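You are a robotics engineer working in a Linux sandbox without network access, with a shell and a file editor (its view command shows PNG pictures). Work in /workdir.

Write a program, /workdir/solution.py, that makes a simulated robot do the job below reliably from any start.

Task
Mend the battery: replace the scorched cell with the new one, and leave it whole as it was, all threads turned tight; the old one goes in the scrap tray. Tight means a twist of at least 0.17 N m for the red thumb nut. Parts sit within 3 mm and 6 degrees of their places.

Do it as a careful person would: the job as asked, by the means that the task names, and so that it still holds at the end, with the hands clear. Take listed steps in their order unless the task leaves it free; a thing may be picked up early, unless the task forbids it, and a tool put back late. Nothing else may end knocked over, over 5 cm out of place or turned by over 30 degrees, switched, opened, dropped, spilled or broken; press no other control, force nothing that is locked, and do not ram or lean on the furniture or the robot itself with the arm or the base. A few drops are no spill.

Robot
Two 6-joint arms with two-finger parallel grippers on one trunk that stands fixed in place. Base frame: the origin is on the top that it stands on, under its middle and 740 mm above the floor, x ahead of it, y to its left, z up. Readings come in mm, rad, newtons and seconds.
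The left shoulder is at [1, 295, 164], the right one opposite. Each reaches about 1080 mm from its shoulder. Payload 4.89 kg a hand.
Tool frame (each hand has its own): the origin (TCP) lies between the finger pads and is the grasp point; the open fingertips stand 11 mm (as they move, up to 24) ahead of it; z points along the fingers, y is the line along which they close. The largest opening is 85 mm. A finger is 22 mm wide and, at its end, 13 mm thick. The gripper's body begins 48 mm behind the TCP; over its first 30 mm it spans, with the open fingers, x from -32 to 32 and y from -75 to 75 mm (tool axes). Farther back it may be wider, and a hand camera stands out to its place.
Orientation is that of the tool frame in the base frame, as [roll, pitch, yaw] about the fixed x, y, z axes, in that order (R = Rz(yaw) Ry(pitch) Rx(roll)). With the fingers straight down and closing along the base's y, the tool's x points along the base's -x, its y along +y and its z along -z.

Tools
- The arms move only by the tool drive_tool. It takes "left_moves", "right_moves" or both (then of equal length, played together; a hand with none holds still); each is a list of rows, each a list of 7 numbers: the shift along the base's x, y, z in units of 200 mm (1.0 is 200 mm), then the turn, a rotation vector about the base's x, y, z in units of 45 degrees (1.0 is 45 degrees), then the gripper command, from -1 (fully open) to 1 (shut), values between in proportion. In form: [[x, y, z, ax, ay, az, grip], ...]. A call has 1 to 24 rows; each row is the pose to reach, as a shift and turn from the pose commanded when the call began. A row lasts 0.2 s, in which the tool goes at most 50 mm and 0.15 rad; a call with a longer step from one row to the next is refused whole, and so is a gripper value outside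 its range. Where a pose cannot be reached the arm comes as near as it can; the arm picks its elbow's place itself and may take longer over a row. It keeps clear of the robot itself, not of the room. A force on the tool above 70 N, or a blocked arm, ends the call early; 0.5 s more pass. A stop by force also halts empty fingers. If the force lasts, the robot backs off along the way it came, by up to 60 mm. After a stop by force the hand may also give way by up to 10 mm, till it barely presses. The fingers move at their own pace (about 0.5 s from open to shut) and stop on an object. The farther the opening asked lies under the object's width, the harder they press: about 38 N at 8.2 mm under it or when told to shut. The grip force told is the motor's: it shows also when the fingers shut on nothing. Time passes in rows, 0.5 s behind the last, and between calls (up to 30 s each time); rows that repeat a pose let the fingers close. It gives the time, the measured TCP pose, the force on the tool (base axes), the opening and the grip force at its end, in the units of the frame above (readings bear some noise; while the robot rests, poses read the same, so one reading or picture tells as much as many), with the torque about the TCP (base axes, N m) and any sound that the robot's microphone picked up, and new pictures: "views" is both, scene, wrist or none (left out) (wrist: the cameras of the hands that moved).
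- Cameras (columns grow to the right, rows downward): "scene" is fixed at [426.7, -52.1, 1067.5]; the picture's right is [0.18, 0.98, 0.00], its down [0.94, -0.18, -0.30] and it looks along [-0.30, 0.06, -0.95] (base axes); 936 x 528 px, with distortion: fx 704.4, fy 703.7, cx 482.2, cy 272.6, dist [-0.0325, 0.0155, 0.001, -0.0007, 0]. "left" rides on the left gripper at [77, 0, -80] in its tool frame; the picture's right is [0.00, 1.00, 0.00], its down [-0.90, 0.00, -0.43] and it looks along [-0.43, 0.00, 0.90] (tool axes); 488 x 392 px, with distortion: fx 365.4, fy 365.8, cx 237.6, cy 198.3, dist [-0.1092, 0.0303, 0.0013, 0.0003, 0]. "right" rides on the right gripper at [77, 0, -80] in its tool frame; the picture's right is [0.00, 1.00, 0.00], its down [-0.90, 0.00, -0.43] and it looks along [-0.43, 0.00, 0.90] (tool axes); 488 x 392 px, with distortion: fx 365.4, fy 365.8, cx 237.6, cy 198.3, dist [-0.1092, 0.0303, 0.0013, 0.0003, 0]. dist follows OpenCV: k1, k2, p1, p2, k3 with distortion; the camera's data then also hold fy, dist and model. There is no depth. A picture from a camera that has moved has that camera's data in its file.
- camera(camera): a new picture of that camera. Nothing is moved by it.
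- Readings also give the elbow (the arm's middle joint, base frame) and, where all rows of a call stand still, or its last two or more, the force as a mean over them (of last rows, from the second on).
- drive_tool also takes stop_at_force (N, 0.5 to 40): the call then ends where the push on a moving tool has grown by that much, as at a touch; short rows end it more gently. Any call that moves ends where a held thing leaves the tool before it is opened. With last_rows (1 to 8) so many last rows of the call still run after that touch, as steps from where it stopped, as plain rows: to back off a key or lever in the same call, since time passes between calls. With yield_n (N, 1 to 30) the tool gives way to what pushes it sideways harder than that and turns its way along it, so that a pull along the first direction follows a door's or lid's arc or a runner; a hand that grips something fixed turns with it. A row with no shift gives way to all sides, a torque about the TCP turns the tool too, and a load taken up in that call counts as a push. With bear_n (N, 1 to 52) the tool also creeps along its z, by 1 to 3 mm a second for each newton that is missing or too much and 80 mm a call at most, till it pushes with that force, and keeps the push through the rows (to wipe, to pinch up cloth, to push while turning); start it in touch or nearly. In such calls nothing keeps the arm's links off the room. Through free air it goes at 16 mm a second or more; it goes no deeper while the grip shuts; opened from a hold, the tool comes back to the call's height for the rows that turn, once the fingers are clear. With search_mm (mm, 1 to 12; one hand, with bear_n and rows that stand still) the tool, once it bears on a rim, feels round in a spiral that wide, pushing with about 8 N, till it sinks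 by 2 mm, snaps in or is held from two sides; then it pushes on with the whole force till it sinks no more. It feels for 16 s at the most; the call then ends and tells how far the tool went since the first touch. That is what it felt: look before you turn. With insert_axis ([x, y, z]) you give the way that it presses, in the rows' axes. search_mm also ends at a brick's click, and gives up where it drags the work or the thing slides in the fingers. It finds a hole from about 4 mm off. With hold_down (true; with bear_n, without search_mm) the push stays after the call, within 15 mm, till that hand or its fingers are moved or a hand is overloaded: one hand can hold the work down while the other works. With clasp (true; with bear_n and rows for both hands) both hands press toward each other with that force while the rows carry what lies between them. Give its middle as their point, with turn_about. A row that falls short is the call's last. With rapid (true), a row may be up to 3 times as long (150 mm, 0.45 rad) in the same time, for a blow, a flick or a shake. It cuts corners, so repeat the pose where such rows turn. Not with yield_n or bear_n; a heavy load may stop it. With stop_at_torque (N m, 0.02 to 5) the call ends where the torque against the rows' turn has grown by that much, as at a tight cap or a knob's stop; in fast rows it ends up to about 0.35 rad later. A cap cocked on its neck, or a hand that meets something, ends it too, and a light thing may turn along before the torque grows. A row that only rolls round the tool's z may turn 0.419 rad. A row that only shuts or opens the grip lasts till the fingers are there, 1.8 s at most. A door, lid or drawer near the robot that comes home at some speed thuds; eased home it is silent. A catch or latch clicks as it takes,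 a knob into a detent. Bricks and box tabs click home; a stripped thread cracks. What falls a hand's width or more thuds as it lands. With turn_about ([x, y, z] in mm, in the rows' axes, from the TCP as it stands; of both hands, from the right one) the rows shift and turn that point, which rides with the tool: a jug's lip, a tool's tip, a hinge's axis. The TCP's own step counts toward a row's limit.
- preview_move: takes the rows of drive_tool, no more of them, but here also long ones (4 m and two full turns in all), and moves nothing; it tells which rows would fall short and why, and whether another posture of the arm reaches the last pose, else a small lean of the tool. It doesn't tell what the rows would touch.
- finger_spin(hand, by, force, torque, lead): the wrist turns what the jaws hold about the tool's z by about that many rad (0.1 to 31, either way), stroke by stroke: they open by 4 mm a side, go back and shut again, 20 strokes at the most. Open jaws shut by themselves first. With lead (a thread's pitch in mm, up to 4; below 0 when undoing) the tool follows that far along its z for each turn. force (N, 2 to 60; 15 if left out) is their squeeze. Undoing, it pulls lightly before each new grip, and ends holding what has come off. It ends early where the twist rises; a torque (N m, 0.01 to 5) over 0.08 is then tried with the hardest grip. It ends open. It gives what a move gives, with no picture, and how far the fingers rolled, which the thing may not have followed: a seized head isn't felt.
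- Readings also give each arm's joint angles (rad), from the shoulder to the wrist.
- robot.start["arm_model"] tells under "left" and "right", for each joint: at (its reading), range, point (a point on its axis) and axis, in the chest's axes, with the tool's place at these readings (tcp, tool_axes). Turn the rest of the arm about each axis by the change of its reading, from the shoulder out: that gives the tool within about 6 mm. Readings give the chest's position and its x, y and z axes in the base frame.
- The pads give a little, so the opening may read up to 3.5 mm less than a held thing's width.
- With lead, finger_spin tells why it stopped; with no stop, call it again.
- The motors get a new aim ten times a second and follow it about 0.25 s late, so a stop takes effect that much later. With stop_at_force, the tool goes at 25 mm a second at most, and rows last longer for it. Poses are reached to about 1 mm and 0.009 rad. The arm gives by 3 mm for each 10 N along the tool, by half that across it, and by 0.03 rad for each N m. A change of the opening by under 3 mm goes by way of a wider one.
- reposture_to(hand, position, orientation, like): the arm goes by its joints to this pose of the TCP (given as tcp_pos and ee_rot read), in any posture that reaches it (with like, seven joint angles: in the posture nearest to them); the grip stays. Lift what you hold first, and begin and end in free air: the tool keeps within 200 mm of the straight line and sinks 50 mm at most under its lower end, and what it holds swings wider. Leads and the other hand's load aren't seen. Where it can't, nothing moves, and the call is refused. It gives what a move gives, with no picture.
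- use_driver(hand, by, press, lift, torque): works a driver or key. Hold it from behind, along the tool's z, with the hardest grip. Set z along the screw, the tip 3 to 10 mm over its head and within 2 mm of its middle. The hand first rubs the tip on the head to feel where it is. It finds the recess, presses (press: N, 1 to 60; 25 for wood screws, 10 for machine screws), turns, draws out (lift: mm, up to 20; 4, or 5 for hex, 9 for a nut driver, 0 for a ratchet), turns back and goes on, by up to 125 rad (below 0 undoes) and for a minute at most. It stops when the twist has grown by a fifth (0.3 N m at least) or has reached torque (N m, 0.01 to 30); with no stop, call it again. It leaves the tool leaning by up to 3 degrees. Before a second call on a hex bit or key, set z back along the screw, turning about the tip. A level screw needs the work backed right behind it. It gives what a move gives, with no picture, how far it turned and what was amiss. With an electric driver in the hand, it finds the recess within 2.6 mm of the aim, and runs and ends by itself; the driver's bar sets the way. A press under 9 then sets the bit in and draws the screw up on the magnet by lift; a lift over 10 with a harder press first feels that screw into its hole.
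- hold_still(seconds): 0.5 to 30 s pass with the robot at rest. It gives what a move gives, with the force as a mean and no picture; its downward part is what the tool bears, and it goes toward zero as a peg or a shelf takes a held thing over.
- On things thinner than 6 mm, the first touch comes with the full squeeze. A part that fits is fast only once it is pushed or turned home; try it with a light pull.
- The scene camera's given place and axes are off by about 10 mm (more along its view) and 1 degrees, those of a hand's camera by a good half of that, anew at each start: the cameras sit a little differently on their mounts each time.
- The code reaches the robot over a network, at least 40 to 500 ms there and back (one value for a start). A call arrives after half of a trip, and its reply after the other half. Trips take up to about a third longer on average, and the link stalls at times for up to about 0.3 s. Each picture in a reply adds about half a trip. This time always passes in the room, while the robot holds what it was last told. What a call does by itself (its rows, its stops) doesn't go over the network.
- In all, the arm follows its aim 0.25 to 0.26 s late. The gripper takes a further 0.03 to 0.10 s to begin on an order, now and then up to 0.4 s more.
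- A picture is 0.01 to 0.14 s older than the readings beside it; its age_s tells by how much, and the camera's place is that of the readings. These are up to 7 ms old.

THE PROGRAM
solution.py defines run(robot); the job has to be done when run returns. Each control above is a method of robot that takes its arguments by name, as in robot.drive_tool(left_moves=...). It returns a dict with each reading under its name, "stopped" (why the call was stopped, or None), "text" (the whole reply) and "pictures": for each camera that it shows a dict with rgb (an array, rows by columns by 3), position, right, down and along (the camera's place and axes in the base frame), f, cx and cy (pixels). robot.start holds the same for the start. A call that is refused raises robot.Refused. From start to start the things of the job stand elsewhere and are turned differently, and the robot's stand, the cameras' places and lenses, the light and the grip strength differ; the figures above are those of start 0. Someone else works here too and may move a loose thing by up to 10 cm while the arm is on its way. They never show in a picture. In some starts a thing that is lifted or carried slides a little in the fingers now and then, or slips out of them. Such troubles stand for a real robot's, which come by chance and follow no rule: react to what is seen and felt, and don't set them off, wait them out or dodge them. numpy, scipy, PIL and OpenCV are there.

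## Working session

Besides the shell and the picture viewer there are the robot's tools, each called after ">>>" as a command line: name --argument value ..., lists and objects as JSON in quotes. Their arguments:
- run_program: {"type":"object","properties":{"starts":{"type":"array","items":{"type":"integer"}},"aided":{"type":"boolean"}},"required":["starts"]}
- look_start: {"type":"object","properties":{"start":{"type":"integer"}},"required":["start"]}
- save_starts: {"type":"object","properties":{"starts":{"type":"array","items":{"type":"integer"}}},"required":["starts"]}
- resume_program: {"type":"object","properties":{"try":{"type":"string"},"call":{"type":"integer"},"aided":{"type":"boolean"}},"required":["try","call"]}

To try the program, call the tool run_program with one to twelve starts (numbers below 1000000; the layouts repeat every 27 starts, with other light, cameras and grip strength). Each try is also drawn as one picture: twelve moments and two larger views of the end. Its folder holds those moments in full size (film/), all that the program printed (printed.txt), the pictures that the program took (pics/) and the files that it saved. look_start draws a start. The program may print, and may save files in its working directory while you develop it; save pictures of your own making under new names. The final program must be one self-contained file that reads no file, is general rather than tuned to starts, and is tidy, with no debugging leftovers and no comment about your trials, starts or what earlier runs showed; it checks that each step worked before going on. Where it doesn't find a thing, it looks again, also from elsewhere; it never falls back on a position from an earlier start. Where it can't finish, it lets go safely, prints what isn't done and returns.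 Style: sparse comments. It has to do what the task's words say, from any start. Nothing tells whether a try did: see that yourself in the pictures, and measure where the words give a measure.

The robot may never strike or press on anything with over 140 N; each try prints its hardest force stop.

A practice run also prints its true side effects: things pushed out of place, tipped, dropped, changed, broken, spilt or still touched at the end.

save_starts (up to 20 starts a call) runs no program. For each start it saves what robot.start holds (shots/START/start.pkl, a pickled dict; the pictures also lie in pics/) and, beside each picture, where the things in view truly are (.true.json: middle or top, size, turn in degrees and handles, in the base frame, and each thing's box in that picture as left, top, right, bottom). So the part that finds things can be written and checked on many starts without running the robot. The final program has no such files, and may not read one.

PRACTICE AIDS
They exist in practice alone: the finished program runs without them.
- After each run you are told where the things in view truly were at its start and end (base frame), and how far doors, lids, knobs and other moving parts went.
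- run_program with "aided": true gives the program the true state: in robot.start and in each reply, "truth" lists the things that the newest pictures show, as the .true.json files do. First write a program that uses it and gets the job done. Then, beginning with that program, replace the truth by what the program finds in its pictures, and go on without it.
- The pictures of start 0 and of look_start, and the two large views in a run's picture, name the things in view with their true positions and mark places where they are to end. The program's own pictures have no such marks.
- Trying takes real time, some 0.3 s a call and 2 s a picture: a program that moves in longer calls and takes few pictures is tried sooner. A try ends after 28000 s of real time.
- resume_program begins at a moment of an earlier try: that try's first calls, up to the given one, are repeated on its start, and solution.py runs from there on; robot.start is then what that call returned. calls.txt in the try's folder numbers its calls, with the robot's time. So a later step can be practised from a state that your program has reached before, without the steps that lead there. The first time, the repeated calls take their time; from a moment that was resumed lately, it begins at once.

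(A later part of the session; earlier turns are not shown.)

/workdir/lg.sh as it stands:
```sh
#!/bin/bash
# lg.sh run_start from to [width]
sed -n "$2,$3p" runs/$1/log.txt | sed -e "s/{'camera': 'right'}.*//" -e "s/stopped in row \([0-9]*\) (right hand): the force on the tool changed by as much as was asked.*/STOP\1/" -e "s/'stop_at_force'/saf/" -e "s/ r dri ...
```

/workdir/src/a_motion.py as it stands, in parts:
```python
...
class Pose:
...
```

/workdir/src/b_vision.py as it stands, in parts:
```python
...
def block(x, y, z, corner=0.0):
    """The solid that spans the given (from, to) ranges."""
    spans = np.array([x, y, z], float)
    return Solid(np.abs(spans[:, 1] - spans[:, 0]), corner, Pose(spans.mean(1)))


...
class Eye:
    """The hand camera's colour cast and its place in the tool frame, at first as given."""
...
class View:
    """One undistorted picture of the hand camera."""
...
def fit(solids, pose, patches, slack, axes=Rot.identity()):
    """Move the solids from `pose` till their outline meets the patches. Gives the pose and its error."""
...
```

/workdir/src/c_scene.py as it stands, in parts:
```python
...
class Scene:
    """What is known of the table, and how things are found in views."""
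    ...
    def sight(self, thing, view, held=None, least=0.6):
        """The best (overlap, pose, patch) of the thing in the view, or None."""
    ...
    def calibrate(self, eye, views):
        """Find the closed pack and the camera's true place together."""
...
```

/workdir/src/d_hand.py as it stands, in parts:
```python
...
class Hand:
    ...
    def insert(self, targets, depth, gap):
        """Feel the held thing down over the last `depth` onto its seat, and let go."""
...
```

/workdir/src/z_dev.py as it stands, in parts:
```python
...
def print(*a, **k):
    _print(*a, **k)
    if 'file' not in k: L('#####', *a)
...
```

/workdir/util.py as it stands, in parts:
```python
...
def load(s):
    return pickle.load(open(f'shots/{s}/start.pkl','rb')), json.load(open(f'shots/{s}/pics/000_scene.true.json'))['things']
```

View /workdir/runs/014_start6/film.png

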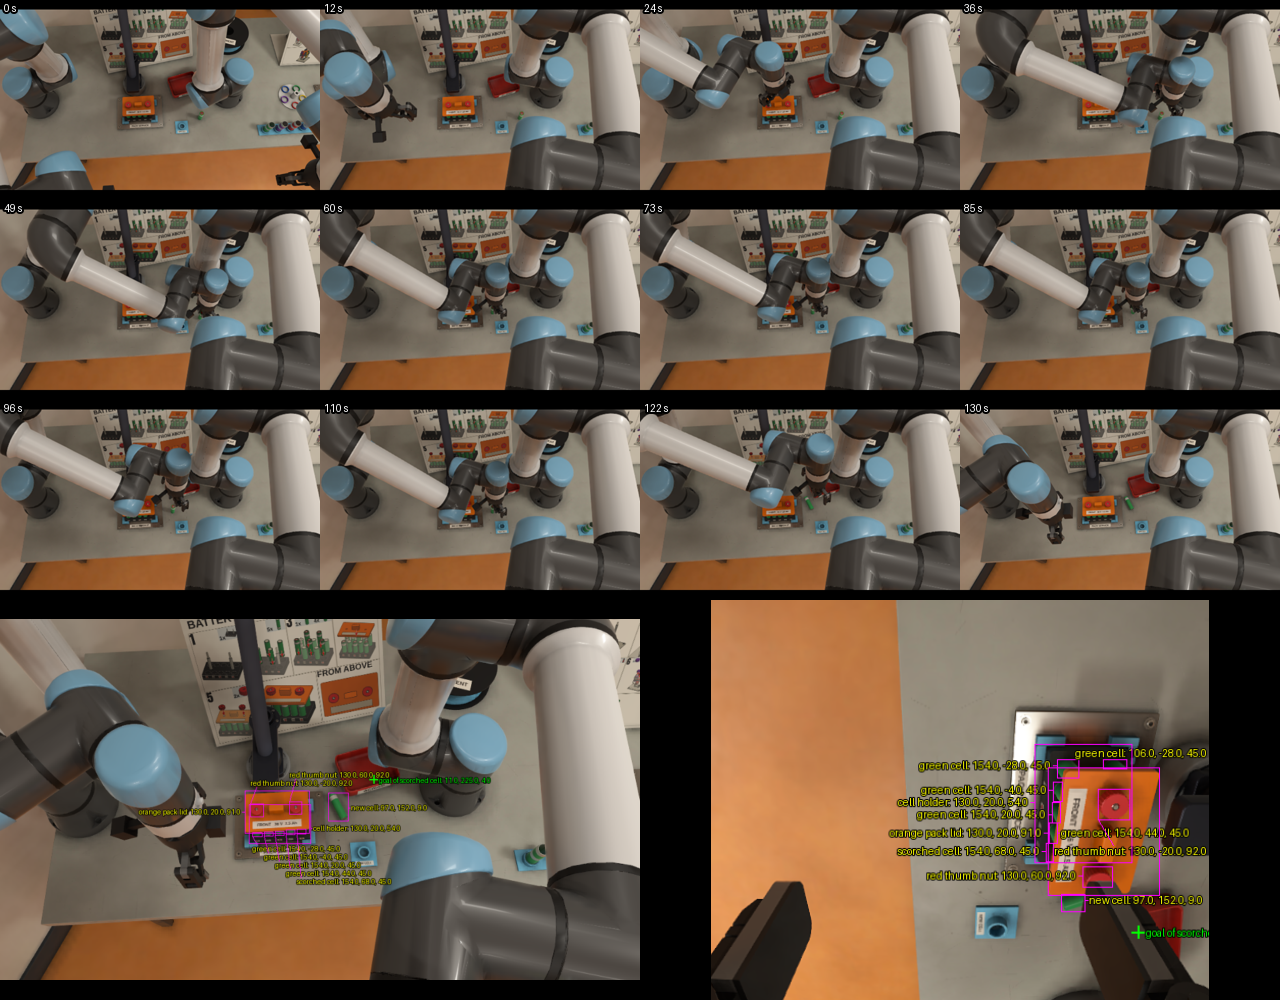

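```bash
cd /workdir && ./lg.sh 014_start6 86 132 420; cat runs/014_start6/printed.txt | tail -3
```

```text
 80.6 70 [139.5 164.7 69.5] yaw -60 lean 0.4 gap 18.1 F [-0.1 -0.8 -0.5] Tz 0.00 
 82.9 71 {saf: 2.0} [139.8 165.9 73.8] yaw -60 lean 0.4 gap 18.1 F [0. 0. -0.3] Tz 0.00 
 84.5 72 r hold_ {seconds: 1.0} [139.8 165.9 73.7] yaw -60 lean 0.4 gap 18.1 F [-0.3 0.3 -0.5] Tz 0.03 
 85.9 73 {saf: 4.0} [139.6 165.7 77.6] yaw -60 lean 0.4 gap 18.1 F [0.4 0.3 -0.4] Tz 0.00 
 87.8 75 [139.7 165.8 188.2] yaw -60 lean 0.4 gap 18.1 F [-0.8 0.4 0.5] Tz -0.01 
 88.6 76 [134.6 164.7 188.3] yaw -60 lean 0.4 gap 18.1 F [1.1 -0.4 -1. ] Tz -0.04 
 88.6 77 r camer 
 88.6 > refit (new cell, [135.5 163.6 154.8] z[0.02 -0.04 1. ] yaw 119, was, [134.9 164.8 150.8] z[-0.01 -0. 1. ] yaw 119, tool-d, [1.3 -0. -4. ], TRUE, [([135.0, 165.0, 151.0], 153.0, 1)])
 90.5 78 [135.4 164.6 83.2] yaw -60 lean 0.2 gap 18.1 F [-0.5 -0.2 -0.9] Tz 0.01 
 93.3 79 {saf: 2.5} [135.4 164.7 69.3] yaw -60 lean 0.2 gap 18.1 F [1.3 1. -0.3] Tz 0.00 STOP10
 94.3 80 [135.4 164.7 69.2] yaw -60 lean 0.2 gap 32.1 F [0.5 0.3 -0.4] Tz 0.01 
 96.1 82 [135.3 165. 142.4] yaw -60 lean 0.2 gap 32.1 F [0.5 -0.5 -1.5] Tz 0.00 
 97.0 83 [135.4 165. 145. ] yaw -60 lean 0.2 gap 84.8 F [-0.2 0.3 0. ] Tz 0.00 
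 97.0 84 r camer 
 97.0 > sight (new cell, (0.97, [135.3 166.4 32.5]  yaw 120))
 100.2 86 [135.3 166.7 144.6] yaw -0 lean 0.1 gap 84.8 F [-0.2 0.7 0.7] Tz 0.00 
 100.2 87 r camer 
 100.2 > sight (new cell, (0.98, [134.7 165.5 32.5]  yaw 180))
 100.2 > locate (new cell, True, [135.2 165.8 32.5]  yaw 120, TRUE, [([135.0, 165.0, 33.0], 153.0, 0)])
 103.8 89 [135.2 165.5 142.1] yaw -60 lean 0.0 gap 33.9 F [0.6 0.1 0. ] Tz -0.01 
 105.3 90 [135.3 165.2 96.7] yaw -60 lean 0.2 gap 33.9 F [-0.1 0.4 0.8] Tz -0.06 
 106.1 91 [135.4 166.1 96.5] yaw -60 lean 0.1 gap 33.9 F [0.2 -0.2 -0.1] Tz -0.02 
 106.1 92 r camer 
 106.1 > refit (new cell, [135.2 165.9 32.5]  yaw 120, was, [135.2 165.8 32.5]  yaw 120, tool-d, [-0. -0. 0.], TRUE, [([135.0, 165.0, 33.0], 153.0, 0)])
 108.8 93 {saf: 5} [135.1 165.1 69.8] yaw -60 lean 0.2 gap 33.9 F [-0.2 0.2 -0.2] Tz 0.02 
 109.7 94 [134.9 166.2 69.7] yaw -60 lean 0.2 gap 33.9 F [0.3 0.4 0.5] Tz 0.00 
 110.8 95 [134.9 166.2 69.8] yaw -60 lean 0.2 gap 18.1 F [-0.7 0.4 0.2] Tz -0.01 
 113.0 96 {saf: 2.0} [135.1 166.1 73.4] yaw -60 lean 0.2 gap 18.1 F [0.7 0.7 -0.3] Tz -0.01 
 114.7 97 r hold_ {seconds: 1.0} [135.1 166.1 73.4] yaw -60 lean 0.2 gap 18.1 F [0.8 -0.4 -0.3] Tz -0.01 
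 116.1 98 {saf: 4.0} [135.3 166.2 77.9] yaw -60 lean 0.2 gap 18.1 F [-0.5 -0.6 0.3] Tz -0.01 
 118.4 100 [133.8 165.9 187.9] yaw -60 lean 0.2 gap 0.0 F [0.1 -0.7 -0.2] Tz 0.01 stopped in row 5 (right hand): the held thing left the tool; the commanded pose is now the measured one
 118.4 ##### Trouble: the fingers have lost their hold.
 119.3 101 [133.8 165.9 187.9] yaw -60 lean 0.2 gap 0.0 F [0.9 -0.1 0.1] Tz 0.03 
 121.4 102 {saf: 5.0} [134.1 165.9 204.6] yaw -60 lean 0.2 gap 0.0 F [0.2 -0.3 0.3] Tz 0.03 right hand out of reach, approached as far as the arm can: row 7 (row 7: the arm would meet the other arm; short by 4.0 mm and 0.0 rad)
 121.4 ##### Trouble: a pose was not reached.
 122.4 103 {saf: 5.0} [134.1 166. 204.6] yaw -60 lean 0.2 gap 0.0 F [0.9 -0.4 -0.3] Tz -0.05 right hand out of reach, approached as far as the arm can: row 2 (row 2: the arm would meet the other arm; short by 3.0 mm and 0.0 rad)
 122.4 ##### Trouble: a pose was not reached.
 123.7 104 {saf: 5.0} [134.1 166. 204.6] yaw -60 lean 0.2 gap 0.0 F [0.5 0.2 0. ] Tz -0.01 right hand out of reach, approached as far as the arm can: row 2 (row 2: the arm would meet the other arm; short by 4.0 mm and 0.0 rad)
 123.7 ##### Trouble: a pose was not reached.
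 124.7 105 {saf: 5.0} [134.1 166. 204.6] yaw -60 lean 0.2 gap 0.0 F [-0.3 -0.1 -0.6] Tz -0.02 right hand out of reach, approached as far as the arm can: row 2 (row 2: the arm would meet the other arm; short by 4.0 mm and 0.0 rad)
 124.7 ##### Trouble: a pose was not reached.
 125.8 106 {saf: 5.0} [134.1 166. 204.6] yaw -60 lean 0.2 gap 0.0 F [-0.1 0.2 0.3] Tz -0.02 right hand out of reach, approached as far as the arm can: row 2 (row 2: the arm would meet the other arm; short by 4.0 mm and 0.0 rad)
 125.8 ##### Trouble: a pose was not reached.
 126.8 107 {saf: 5.0} [134.1 166. 204.6] yaw -60 lean 0.2 gap 0.0 F [-1. 1.2 0.5] Tz -0.02 right hand out of reach, approached as far as the arm can: row 2 (row 2: the arm would meet the other arm; short by 4.0 mm and 0.0 rad)
 126.8 ##### Trouble: a pose was not reached.
 129.6 109 [269.8 -80.1 299.7] yaw -90 lean 0.3 gap 85.1 F [-0.1 0.7 0.3] Tz -0.03 
 129.6 ##### Stopped, as the step failed again and again. Not done: get the new cell ready; take the first nut off; take the second nut off; take the lid off; find the scorched cell; put the scorched cell in the scrap tray; put the new cell in; put the lid on; screw the first nut tight; screw the second nut tight; check the first nut again; withdraw the hand.
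Trouble: a pose was not reached.
Trouble: a pose was not reached.
Stopped, as the step failed again and again. Not done: get the new cell ready; take the first nut off; take the second nut off; take the lid off; find the scorched cell; put the scorched cell in the scrap tray; put the new cell in; put the lid on; screw the first nut tight; screw the second nut tight; check the first nut again; withdraw the hand.
```

```bash
cd /workdir && for r in 014_start0 014_start7; do echo $r; ./lg.sh $r 1 330 260 | grep -E "refit|#####|locate|calibrate|preview" | head -60; done
```

```text
014_start0
 23.5 > calibrate ([130. -80. 0.]  yaw -0, [74.3 -2.6 -76.3], [([130.0, -80.0, 91.0], 90.0, 0)])
 23.5 ##### Done: find the pack.
 29.4 > locate (new cell, True, [157.3 -239. 32.5]  yaw 28, TRUE, [([157.0, -239.0, 33.0], -81.0, 0)])
 29.4 24 preview right hand would fall short: row 7, 8, 9 (row 7: the arm would meet the robots body; short by 16.0 mm and 0.0 rad; no clear posture reaches the last pose from here; it does with the tool turned by [-
 29.4 25 preview right hand would fall short: row 13, 14, 15 (row 13: the arm would meet the robots body; short by 15.0 mm and 0.0 rad; no clear posture reaches the last pose from here; it does with the tool turned b
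 29.4 26 preview right hand would fall short: row 13, 14, 15 (row 13: the arm would meet the robots body; short by 13.0 mm and 0.0 rad; no clear posture reaches the last pose from here; it does with the tool turned b
 29.4 ##### Done: get the new cell ready.
 37.4 > refit (nut, [130. -120.2 95. ]  yaw -0, was, [130. -120. 95.]  yaw -0, tool-d, [0.1 0.1 0. ], TRUE, [([130.0, -120.0, 92.0], 90.0, 0), ([130.0, -40.0, 92.0], 90.0, 0)])
 161.3 > refit (nut, [247. -189.9 127.2] z[0.05 -0.06 1. ] yaw -52, was, [247.9 -191.1 130. ]  yaw -52, tool-d, [-1.5 0. 2.8], TRUE, [([248.0, -191.0, 126.0], 6.0, 1), ([130.0, -40.0, 92.0], 90.0, 0)])
 166.5 ##### Done: take the first nut off.
 173.3 > refit (nut, [129.5 -40. 95. ]  yaw -0, was, [130. -40. 95.]  yaw -0, tool-d, [-0.3 0.4 0. ], TRUE, [([251.0, -189.0, 8.0], 6.0, 0), ([130.0, -40.0, 92.0], 90.0, 0)])
 296.9 > refit (nut, [132.9 93.9 123.6] z[0.11 -0.15 0.98] yaw -52, was, [135.4 90.7 129.2]  yaw -52, tool-d, [-4. 0. 5.6], TRUE, [([251.0, -189.0, 8.0], 6.0, 0), ([135.0, 91.0, 126.0], 8.0, 0)])
 302.4 ##### Done: take the second nut off.
 308.5 > refit (lid, [130. -80.9 80.5]  yaw 0, was, [130. -80. 80.5]  yaw -0, tool-d, [0.9 -0. -0. ], TRUE, [([131.0, -81.0, 91.0], 90.0, 0)])
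 319.0 ##### Trouble: the lid is stuck.
 327.1 > locate (lid, True, [130.1 -81. 80.9]  yaw 0, TRUE, [([130.0, -81.0, 91.0], 90.0, 0)])
 331.1 > refit (lid, [129.9 -80.6 80.9]  yaw 0, was, [130.1 -81. 80.9]  yaw 0, tool-d, [-0.4 0.3 -0. ], TRUE, [([130.0, -81.0, 91.0], 90.0, 0)])
 345.7 > refit (lid, None, was, [260.4 -80.7 121.3]  yaw 0, tool-d, None, TRUE, [([260.0, -80.0, 131.0], 90.0, 1)])
 351.2 ##### Done: take the lid off.
 358.4 ##### Done: find the scorched cell.
 376.4 > locate (scrap tray, True, [28.9 145.5 21. ]  yaw -170, TRUE, [([28.0, 147.0, 4.0], -79.0, None), ([28.0, 147.0, 15.0], -79.0, 0)])
 395.0 182 preview right hand would fall short: row 15 (row 15: the arm would meet the robots body; short by 24.0 mm and 0.0 rad; no clear posture reaches the last pose from here; it does with the tool turned by [0.0, 
 395.0 183 preview right hand would fall short: row 15 (row 15: the arm would meet the robots body; short by 24.0 mm and 0.0 rad; no clear posture reaches the last pose from here; it does with the tool turned by [0.0, 
 395.0 184 preview right hand would fall short: row 9 (row 9: the arm would meet the robots body; short by 36.0 mm and 0.0 rad; no clear posture reaches the last pose from here; it does with the tool turned by [-0.244,
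 395.0 185 preview right hand would fall short: row 15 (row 15: the arm would meet the robots body; short by 40.0 mm and 0.0 rad; no clear posture reaches the last pose from here; it does with the tool turned by [-0.24
 395.0 186 preview right hand would fall short: row 15 (row 15: the arm would meet the robots body; short by 39.0 mm and 0.0 rad; no clear posture reaches the last pose from here; it does with the tool turned by [-0.24
 395.0 187 preview right hand would fall short: row 15 (row 15: the arm would meet the robots body; short by 15.0 mm and 0.0 rad; no clear posture reaches the last pose from here; it does with the tool turned by [-0.22
 395.0 188 preview right hand would fall short: row 15 (row 15: the arm would meet the robots body; short by 10.0 mm and 0.0 rad; no clear posture reaches the last pose from here; it does with the tool turned by [-0.22
 402.4 > refit (scorched cell, None, was, [23. 166.1 151.9]  yaw 40, tool-d, None, TRUE, [([23.0, 167.0, 152.0], 129.0, 0)])
 402.4 > refit (scrap tray, [27.5 145.7 21. ]  yaw -169, was, [28.9 145.5 21. ]  yaw -170, tool-d, [-0.2 1.4 0. ], TRUE, [([28.0, 147.0, 4.0], -79.0, None), ([28.0, 147.0, 15.0], -79.0, 0)])
 414.0 > locate (scorched cell, True, [26.6 164.8 35.3]  yaw 31, TRUE, [([26.0, 164.0, 37.0], 129.0, 0)])
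 414.0 ##### Trouble: the scorched cell is not in the tray.
 426.6 > locate (scrap tray, True, [28.7 145.5 21.1]  yaw -169, TRUE, [([28.0, 147.0, 4.0], -79.0, None), ([28.0, 147.0, 15.0], -79.0, 0)])
 431.6 > locate (scorched cell, True, [26.1 164.7 35.5]  yaw 149, TRUE, [([26.0, 164.0, 37.0], 129.0, 0)])
 437.2 > refit (scorched cell, [26.1 165.1 35.5]  yaw 149, was, [26.1 164.7 35.5]  yaw 149, tool-d, [-0.4 -0.3 0. ], TRUE, [([26.0, 164.0, 37.0], 129.0, 0)])
 448.5 235 preview right hand would fall short: row 9 (row 9: the arm would meet the robots body; short by 33.0 mm and 0.0 rad; another posture of the arm reaches the last pose)
 448.5 236 preview right hand would fall short: row 15 (row 15: the arm would meet the robots body; short by 31.0 mm and 0.0 rad; another posture of the arm reaches the last pose)
 448.5 237 preview right hand would fall short: row 15 (row 15: the arm would meet the robots body; short by 31.0 mm and 0.0 rad; another posture of the arm reaches the last pose)
 448.5 238 preview right hand would fall short: row 9 (row 9: the arm would meet the robots body; short by 34.0 mm and 0.0 rad; no clear posture reaches the last pose from here; it does with the tool turned by [-0.244,
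 448.5 239 preview right hand would fall short: row 15 (row 15: the arm would meet the robots body; short by 31.0 mm and 0.0 rad; no clear posture reaches the last pose from here; it does with the tool turned by [-0.24
 448.5 240 preview right hand would fall short: row 15 (row 15: the arm would meet the robots body; short by 31.0 mm and 0.0 rad; no clear posture reaches the last pose from here; it does with the tool turned by [-0.24
 448.5 241 preview right hand would fall short: row 9 (row 9: the arm would meet the robots body; short by 24.0 mm and 0.0 rad; no clear posture reaches the last pose from here; it does with the tool turned by [-0.227,
 448.5 242 preview right hand would fall short: row 15 (row 15: the arm would meet the robots body; short by 24.0 mm and 0.0 rad; no clear posture reaches the last pose from here; it does with the tool turned by [-0.22
 448.5 243 preview right hand would fall short: row 15 (row 15: the arm would meet the robots body; short by 23.0 mm and 0.0 rad; no clear posture reaches the last pose from here; it does with the tool turned by [-0.22
 453.1 > refit (scorched cell, None, was, [25.8 165.2 150.3] z[-0.01 0. 1. ] yaw 120, tool-d, None, TRUE, [([26.0, 164.0, 151.0], 100.0, 0)])
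 453.1 > refit (scrap tray, [27.8 145.4 21.1]  yaw -169, was, [28.7 145.5 21.1]  yaw -169, tool-d, [0.1 0.9 -0. ], TRUE, [([28.0, 147.0, 4.0], -79.0, None), ([28.0, 147.0, 15.0], -79.0, 0)])
 464.9 > locate (scorched cell, True, [25. 164.7 35.3]  yaw 88, TRUE, [([25.0, 164.0, 37.0], 99.0, 0)])
 464.9 ##### Trouble: the scorched cell is not in the tray.
 477.5 > locate (scrap tray, True, [28.6 145.4 20.9]  yaw -169, TRUE, [([28.0, 147.0, 4.0], -79.0, None), ([28.0, 147.0, 15.0], -79.0, 0)])
 482.6 > locate (scorched cell, True, [24.6 164.4 36.2]  yaw 149, TRUE, [([25.0, 164.0, 37.0], 99.0, 0)])
 488.9 > refit (scorched cell, [24.6 164.7 36.2]  yaw 149, was, [24.6 164.4 36.2]  yaw 149, tool-d, [-0.3 -0.2 0. ], TRUE, [([25.0, 164.0, 37.0], 99.0, 0)])
 500.0 289 preview right hand would fall short: row 9 (row 9: the arm would meet the robots body; short by 29.0 mm and 0.0 rad; another posture of the arm reaches the last pose)
 500.0 290 preview right hand would fall short: row 15 (row 15: the arm would meet the robots body; short by 27.0 mm and 0.0 rad; another posture of the arm reaches the last pose)
 500.0 291 preview right hand would fall short: row 15 (row 15: the arm would meet the robots body; short by 27.0 mm and 0.0 rad; another posture of the arm reaches the last pose)
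 500.0 292 preview right hand would fall short: row 9 (row 9: the arm would meet the robots body; short by 27.0 mm and 0.0 rad; no clear posture reaches the last pose from here; it does with the tool turned by [-0.244,
 500.0 293 preview right hand would fall short: row 15 (row 15: the arm would meet the robots body; short by 24.0 mm and 0.0 rad; no clear posture reaches the last pose from here; it does with the tool turned by [-0.24
 500.0 294 preview right hand would fall short: row 15 (row 15: the arm would meet the robots body; short by 25.0 mm and 0.0 rad; no clear posture reaches the last pose from here; it does with the tool turned by [-0.24
 500.0 295 preview right hand would fall short: row 9 (row 9: the arm would meet the robots body; short by 27.0 mm and 0.0 rad; no clear posture reaches the last pose from here; it does with the tool turned by [-0.227,
 500.0 296 preview right hand would fall short: row 15 (row 15: the arm would meet the robots body; short by 28.0 mm and 0.0 rad; no clear posture reaches the last pose from here; it does with the tool turned by [-0.22
 500.0 297 preview right hand would fall short: row 15 (row 15: the arm would meet the robots body; short by 27.0 mm and 0.0 rad; no clear posture reaches the last pose from here; it does with the tool turned by [-0.22
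014_start7
 28.4 > calibrate ([129.9 -80.1 0. ]  yaw 0, [78.7 0.2 -77.3], [([130.0, -80.0, 91.0], 90.0, 0)])
 28.4 ##### Done: find the pack.
 35.9 > locate (new cell, True, [238.3 -108. 9. ] z[1. -0.06 -0. ] yaw -164, TRUE, [([238.0, -108.0, 9.0], 86.0, 90)])
 47.1 > refit (new cell, [238.7 -108.4 9. ] z[1. -0.06 -0. ] yaw -164, was, [238.3 -108. 9. ] z[1. -0.06 -0. ] yaw -164, tool-d, [-0.3 -0.3 -0.3], TRUE, [([238.0, -108.0, 9.0], 86.0, 90)])
 58.2 ##### Trouble: the new cell is stuck.
 69.8 > locate (new cell, True, [238.4 -108.4 9. ] z[1. -0.05 -0. ] yaw -155, TRUE, [([238.0, -108.0, 9.0], 87.0, 90)])
 81.1 > refit (new cell, [238.2 -108.2 9. ] z[1. -0.06 -0. ] yaw -164, was, [238.4 -108.4 9. ] z[1. -0.05 -0. ] yaw -155, tool-d, [0.1 0.1 0.1], TRUE, [([238.0, -108.0, 9.0], 87.0, 90)])
 97.9 > refit (new cell, [308.2 61.8 143.5] z[0.81 -0.04 0.58] yaw -3, was, [282.1 63.3 154.7]  yaw -3, tool-d, [-10.6 0. 26.3], TRUE, [([282.0, 63.0, 154.0], 7.0, 0)])
 113.6 > locate (new cell, True, [280.2 66. 32.5]  yaw 180, TRUE, [([280.0, 66.0, 33.0], 7.0, 0)])
 113.6 ##### Done: get the new cell ready.
 126.4 > refit (nut, [130. -119.8 95. ]  yaw 0, was, [130. -120.1 95. ]  yaw 0, tool-d, [-0.2 -0.2 -0. ], TRUE, [([130.0, -120.0, 92.0], 90.0, 0), ([130.0, -40.0, 92.0], 90.0, 0)])
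 290.8 > refit (nut, [247. -59.2 125.2] z[0.02 -0.03 1. ] yaw -52, was, [247.8 -60.2 128.7] z[-0. -0.01 1. ] yaw -52, tool-d, [-1.3 -0. 3.5], TRUE, [([248.0, -60.0, 125.0], -105.0, 0), ([130.0, -40.0, 92.0], 90.0, 0)])
 297.2 ##### Done: take the first nut off.
 303.6 > refit (nut, [130.2 -40.8 95. ]  yaw 0, was, [129.9 -40.1 95. ]  yaw 0, tool-d, [0.7 0.2 0. ], TRUE, [([252.0, -59.0, 8.0], -105.0, 0), ([130.0, -40.0, 92.0], 90.0, 0)])
 531.5 > refit (nut, [251.2 0.1 124.1] z[0.01 -0.01 1. ] yaw -52, was, [251.3 -0. 128. ]  yaw -52, tool-d, [-0.2 -0. 3.9], TRUE, [([252.0, -59.0, 8.0], -105.0, 0), ([252.0, -1.0, 123.0], 49.0, 0)])
 538.3 ##### Done: take the second nut off.
 547.3 > refit (lid, [129.8 -80. 80.5]  yaw 0, was, [129.9 -80.1 80.5]  yaw 0, tool-d, [-0.1 0.2 -0. ], TRUE, [([130.0, -80.0, 91.0], 90.0, 0)])
 565.6 > refit (lid, None, was, [265.2 -200.4 121. ] z[-0. 0.01 1. ] yaw 0, tool-d, None, TRUE, [([265.0, -201.0, 127.0], 90.0, 1)])
 571.9 ##### Done: take the lid off.
 580.9 ##### Done: find the scorched cell.
 600.9 > locate (scrap tray, True, [107.7 174.2 21.3]  yaw -152, TRUE, [([106.0, 175.0, 4.0], 118.0, None), ([106.0, 175.0, 15.0], 118.0, 0)])
 627.4 > refit (scorched cell, None, was, [104.1 175.8 149. ]  yaw 40, tool-d, None, TRUE, [([104.0, 177.0, 149.0], 129.0, 0)])
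 627.4 > refit (scrap tray, [105.9 172.1 21.3]  yaw -152, was, [107.7 174.2 21.3]  yaw -152, tool-d, [2.1 1.8 0. ], TRUE, [([106.0, 175.0, 4.0], 118.0, None), ([106.0, 175.0, 15.0], 118.0, 0)])
 642.5 > locate (scorched cell, True, [110.2 175.5 35.4]  yaw 91, TRUE, [([110.0, 175.0, 37.0], 129.0, 0)])
 642.5 ##### Trouble: the scorched cell is not in the tray.
 657.5 > locate (scrap tray, True, [107.7 173.2 21. ]  yaw -152, TRUE, [([106.0, 175.0, 4.0], 118.0, None), ([106.0, 175.0, 15.0], 118.0, 0)])
 664.4 > locate (scorched cell, True, [110.6 175.6 35.8]  yaw 31, TRUE, [([110.0, 175.0, 37.0], 129.0, 0)])
 673.1 > refit (scorched cell, [110.3 176.1 35.8]  yaw 31, was, [110.6 175.6 35.8]  yaw 31, tool-d, [-0.4 0.4 -0. ], TRUE, [([110.0, 175.0, 37.0], 129.0, 0)])
 690.8 > refit (scorched cell, [108.4 175. 145.4] z[0. -0.05 1. ] yaw 46, was, [108.5 173.8 150.8]  yaw 46, tool-d, [-1.2 0. 5.4], TRUE, [([109.0, 173.0, 151.0], 144.0, 0)])
 690.8 > refit (scrap tray, [106. 172.5 21. ]  yaw -152, was, [107.7 173.2 21. ]  yaw -152, tool-d, [0.7 1.6 0. ], TRUE, [([106.0, 175.0, 4.0], 118.0, None), ([106.0, 175.0, 15.0], 118.0, 0)])
 705.7 > locate (scorched cell, True, [108.4 172.6 35.6]  yaw 89, TRUE, [([108.0, 172.0, 37.0], 144.0, 0)])
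 705.7 ##### Trouble: the scorched cell is not in the tray.
 720.6 > locate (scrap tray, True, [107.8 174.3 20.8]  yaw -152, TRUE, [([106.0, 175.0, 4.0], 118.0, None), ([106.0, 175.0, 15.0], 118.0, 0)])
```

```bash
cd /workdir && ls runs/014_start7/pics | head -30; ls runs/014_start1/pics | tr '\n' ' '; cat mont.py
```

```text
000_left.json
000_left.png
000_right.json
000_right.png
000_scene.json
000_scene.png
007_right.json
007_right.png
011_right.json
011_right.png
014_right.json
014_right.png
018_right.json
018_right.png
021_right.json
021_right.png
025_right.json
025_right.png
029_right.json
029_right.png
038_right.json
038_right.png
053_right.json
053_right.png
057_right.json
057_right.png
066_right.json
066_right.png
079_right.json
079_right.png
000_left.json 000_left.png 000_right.json 000_right.png 000_scene.json 000_scene.png 007_right.json 007_right.png 010_right.json 010_right.png 014_right.json 014_right.png 017_right.json 017_right.png 021_right.json 021_right.png 024_right.json 024_right.png 028_right.json 028_right.png 034_right.json 034_right.png 081_right.json 081_right.png 090_right.json 090_right.png 161_right.json 161_right.png 173_right.json 173_right.png 185_right.json 185_right.png 193_right.json 193_right.png 196_right.json 196_right.png 202_right.json 202_right.png 206_right.json 206_right.png 226_right.json 226_right.png 229_right.json 229_right.png 247_right.json 247_right.png 248_right.json 248_right.png 256_right.json 256_right.png 259_right.json 259_right.png 265_right.json 265_right.png 268_right.json 268_right.png 271_right.json 271_right.png 274_right.json 274_right.png 282_right.json 282_right.png 294_right.json 294_right.png 295_right.json 295_right.png 302_right.json 302_right.png 306_right.json 306_right.png 312_right.json 312_right.png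 315_right.json 315_right.png 318_right.json 318_right.png 321_right.json 321_right.png 328_right.json 328_right.png 340_right.json 340_right.png 341_right.json 341_right.png 348_right.json 348_right.png 351_right.json 351_right.png 357_right.json 357_right.png 360_right.json 360_right.png 363_right.json 363_right.png 367_right.json 367_right.png 374_right.json 374_right.png 386_right.json 386_right.png 387_right.json 387_right.png 394_right.json 394_right.png 397_right.json 397_right.png 404_right.json 404_right.png 407_right.json 407_right.png 410_right.json 410_right.png 413_right.json 413_right.png 419_right.json 419_right.png 429_right.json 429_right.png 430_right.json 430_right.png 438_right.json 438_right.png 441_right.json 441_right.png import sys,glob
from PIL import Image, ImageDraw
# usage: mont.py out cols scale files...
out,cols,sc=sys.argv[1],int(sys.argv[2]),float(sys.argv[3]); fs=sys.argv[4:]
ims=[Image.open(f).convert('RGB') for f in fs]
w=int(max(i.width for i in ims)*sc);h=int(max(i.height for i in ims)*sc)
W=Image.new('RGB',(w*cols,h*((len(ims)+cols-1)//cols)))
for k,(i,f) in enumerate(zip(ims,fs)):
    i=i.resize((int(i.width*sc),int(i.height*sc)),Image.LANCZOS)
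    ImageDraw.Draw(i).text((3,3),f.split('/')[-1][:-4],fill='yellow',font_size=14)
    W.paste(i,((k%cols)*w,(k//cols)*h))
W.save(out)
```

```bash
cd /workdir && python3 mont.py v/t.png 3 1 runs/014_start1/pics/{081,161,185,247}_right.png runs/014_start7/pics/066_right.png runs/014_start1/pics/193_right.png
```

```text
(no output)
```

View /workdir/v/t.png

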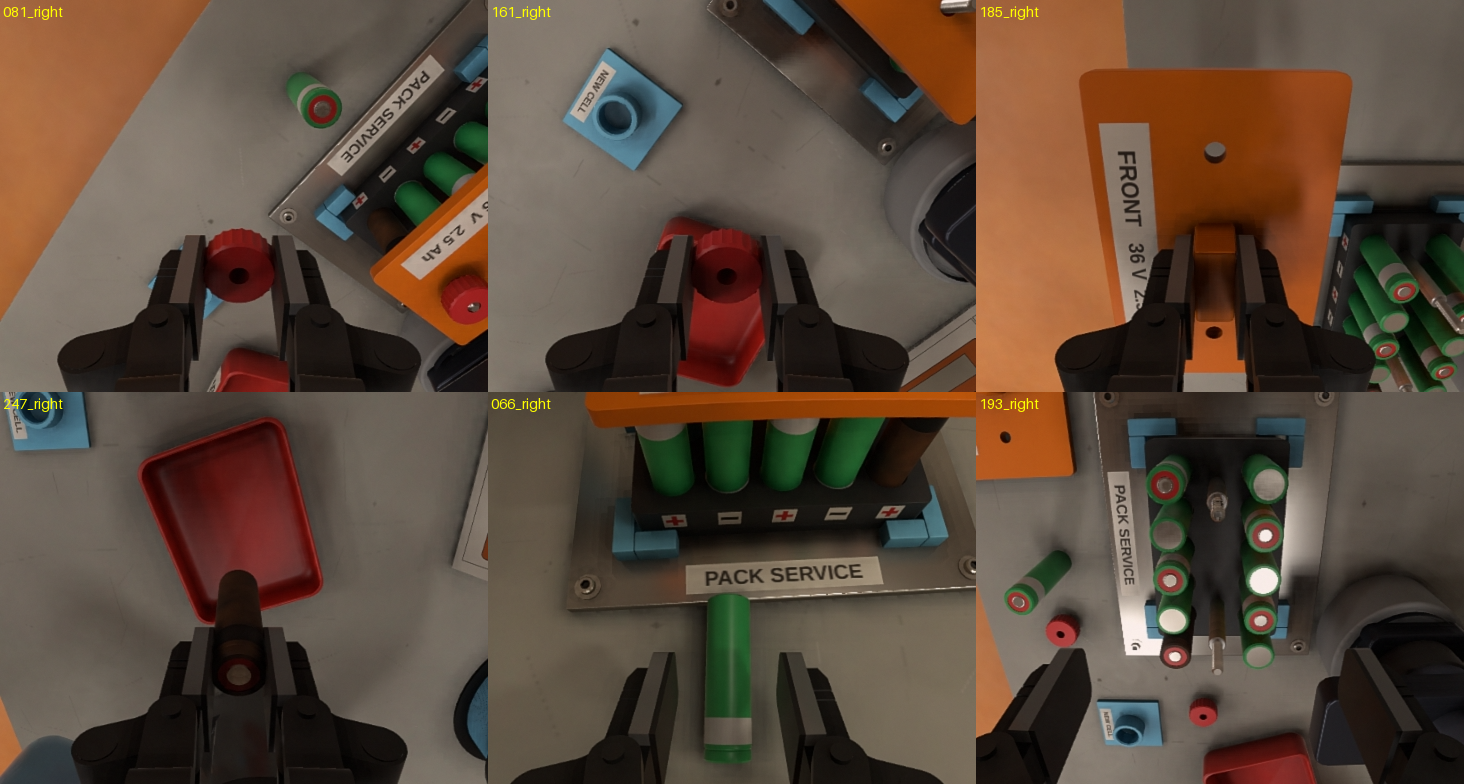

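```bash
cd /workdir
cat >> dev.py <<'E'
def runviews(run, mount=None):
    """Views of a dev run, by call number of the log."""
    meta=pickle.load(open(f'/workdir/runs/{run}/meta.pkl','rb')); fs=[f for f in sorted(glob.glob(f'/workdir/runs/{run}/pics/*_right.png'),key=lambda f:int(f.split('/')[-1].split('_')[0])) if '/000_' not in f]
    eye=None; V={}
    for p,f in zip(meta,fs[-len(meta):]):
        p['rgb']=np.array(Image.open(f).convert('RGB')); tool=Pose(p['tcp'],Rot.from_euler('xyz',p['rot'])); eye=eye or Eye(p,tool)
        v=View(eye,p,tool,p['gap']); v.pic=p; v.file=f; V[p['n']]=v
    if 'mount' in meta[-1]: eye.mount=Pose(meta[-1]['mount'][0],Rot.from_rotvec(meta[-1]['mount'][1]))
    return eye,V
E
cat > /tmp/c.py <<'E'
import sys; sys.path.insert(0,'/workdir')
from dev import *
data=[]
for run,ns in (('014_start1',(164,167)),('014_start0',None),('014_start7',None)):
    eye,V=runviews(run); sc=Scene(); vs=list(V.values())[:5]
    sc.lid.pose=sc.sight(sc.lid,vs[0])[1]; sc.calibrate(eye,vs)
    tv=[v for v in V.values() if abs(v.tool.p[2]-200)<4 and v.tool.p[1]>100 and v.pic['gap']>80][:2]
    t=[t for t in tv[0].pic['truth'] if 'tray' in t['name']]; print(t)
    data.append((sc,tv,t[-1]))
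for model in ([block((-48,48),(-63,63),(-15,15),12)],[block((-49,49),(-64,64),(11,15),12),block((-42,42),(-57,57),(-15,11),12)],[block((-50,50),(-65,65),(11,15),12),block((-42,42),(-57,57),(-15,11),12)],[block((-49.5,49.5),(-64.5,64.5),(11,15),10),block((-40,40),(-55,55),(-15,11),12)]):
    for sc,tv,t in data:
        sc.tray.solids=model; sc.tray.pose=None
        s=[sc.sight(sc.tray,v) for v in tv]
        pose,err=fit(model,s[0][1],[x[2] for x in s],[30,30,30,0,0,30]); print(pose.p-t['centre'],'%.2f'%err,end=' | ')
    print()
E
python3 /tmp/c.py
```

```text
[{'name': 'scrap tray', 'top': [79.0, 183.0, 4.0], 'size': [120.0, 90.0], 'yaw': 108.0}, {'name': 'scrap tray', 'centre': [79.0, 183.0, 15.0], 'size': [130.0, 100.0, 30.0], 'yaw': 108.0, 'tilt': 0, 'foot_top_z': [0.0, 30.0]}]
[{'name': 'scrap tray', 'top': [28.0, 147.0, 4.0], 'size': [120.0, 90.0], 'yaw': -79.0}, {'name': 'scrap tray', 'centre': [28.0, 147.0, 15.0], 'size': [130.0, 100.0, 30.0], 'yaw': -79.0, 'tilt': 0, 'foot_top_z': [0.0, 30.0]}]
[{'name': 'scrap tray', 'top': [106.0, 175.0, 4.0], 'size': [120.0, 90.0], 'yaw': 118.0}, {'name': 'scrap tray', 'centre': [106.0, 175.0, 15.0], 'size': [130.0, 100.0, 30.0], 'yaw': 118.0, 'tilt': 0, 'foot_top_z': [0.0, 30.0]}]
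[ 0.52 -1.53  6.52] 1.10 | [ 0.87 -1.49  5.97] 0.83 | [ 1.69 -1.77  5.99] 1.06 | 
[ 0.25 -0.93  3.21] 0.75 | [ 0.59 -1.01  2.81] 0.59 | [ 1.3  -1.17  2.91] 0.71 | 
[-0.18 -0.   -0.57] 0.30 | [ 0.09 -0.13 -0.9 ] 0.33 | [ 0.79 -0.27 -0.54] 0.33 | 
[-0.01 -0.37  0.98] 0.51 | [ 0.27 -0.5   0.63] 0.48 | [ 0.99 -0.65  0.92] 0.53 | 
```

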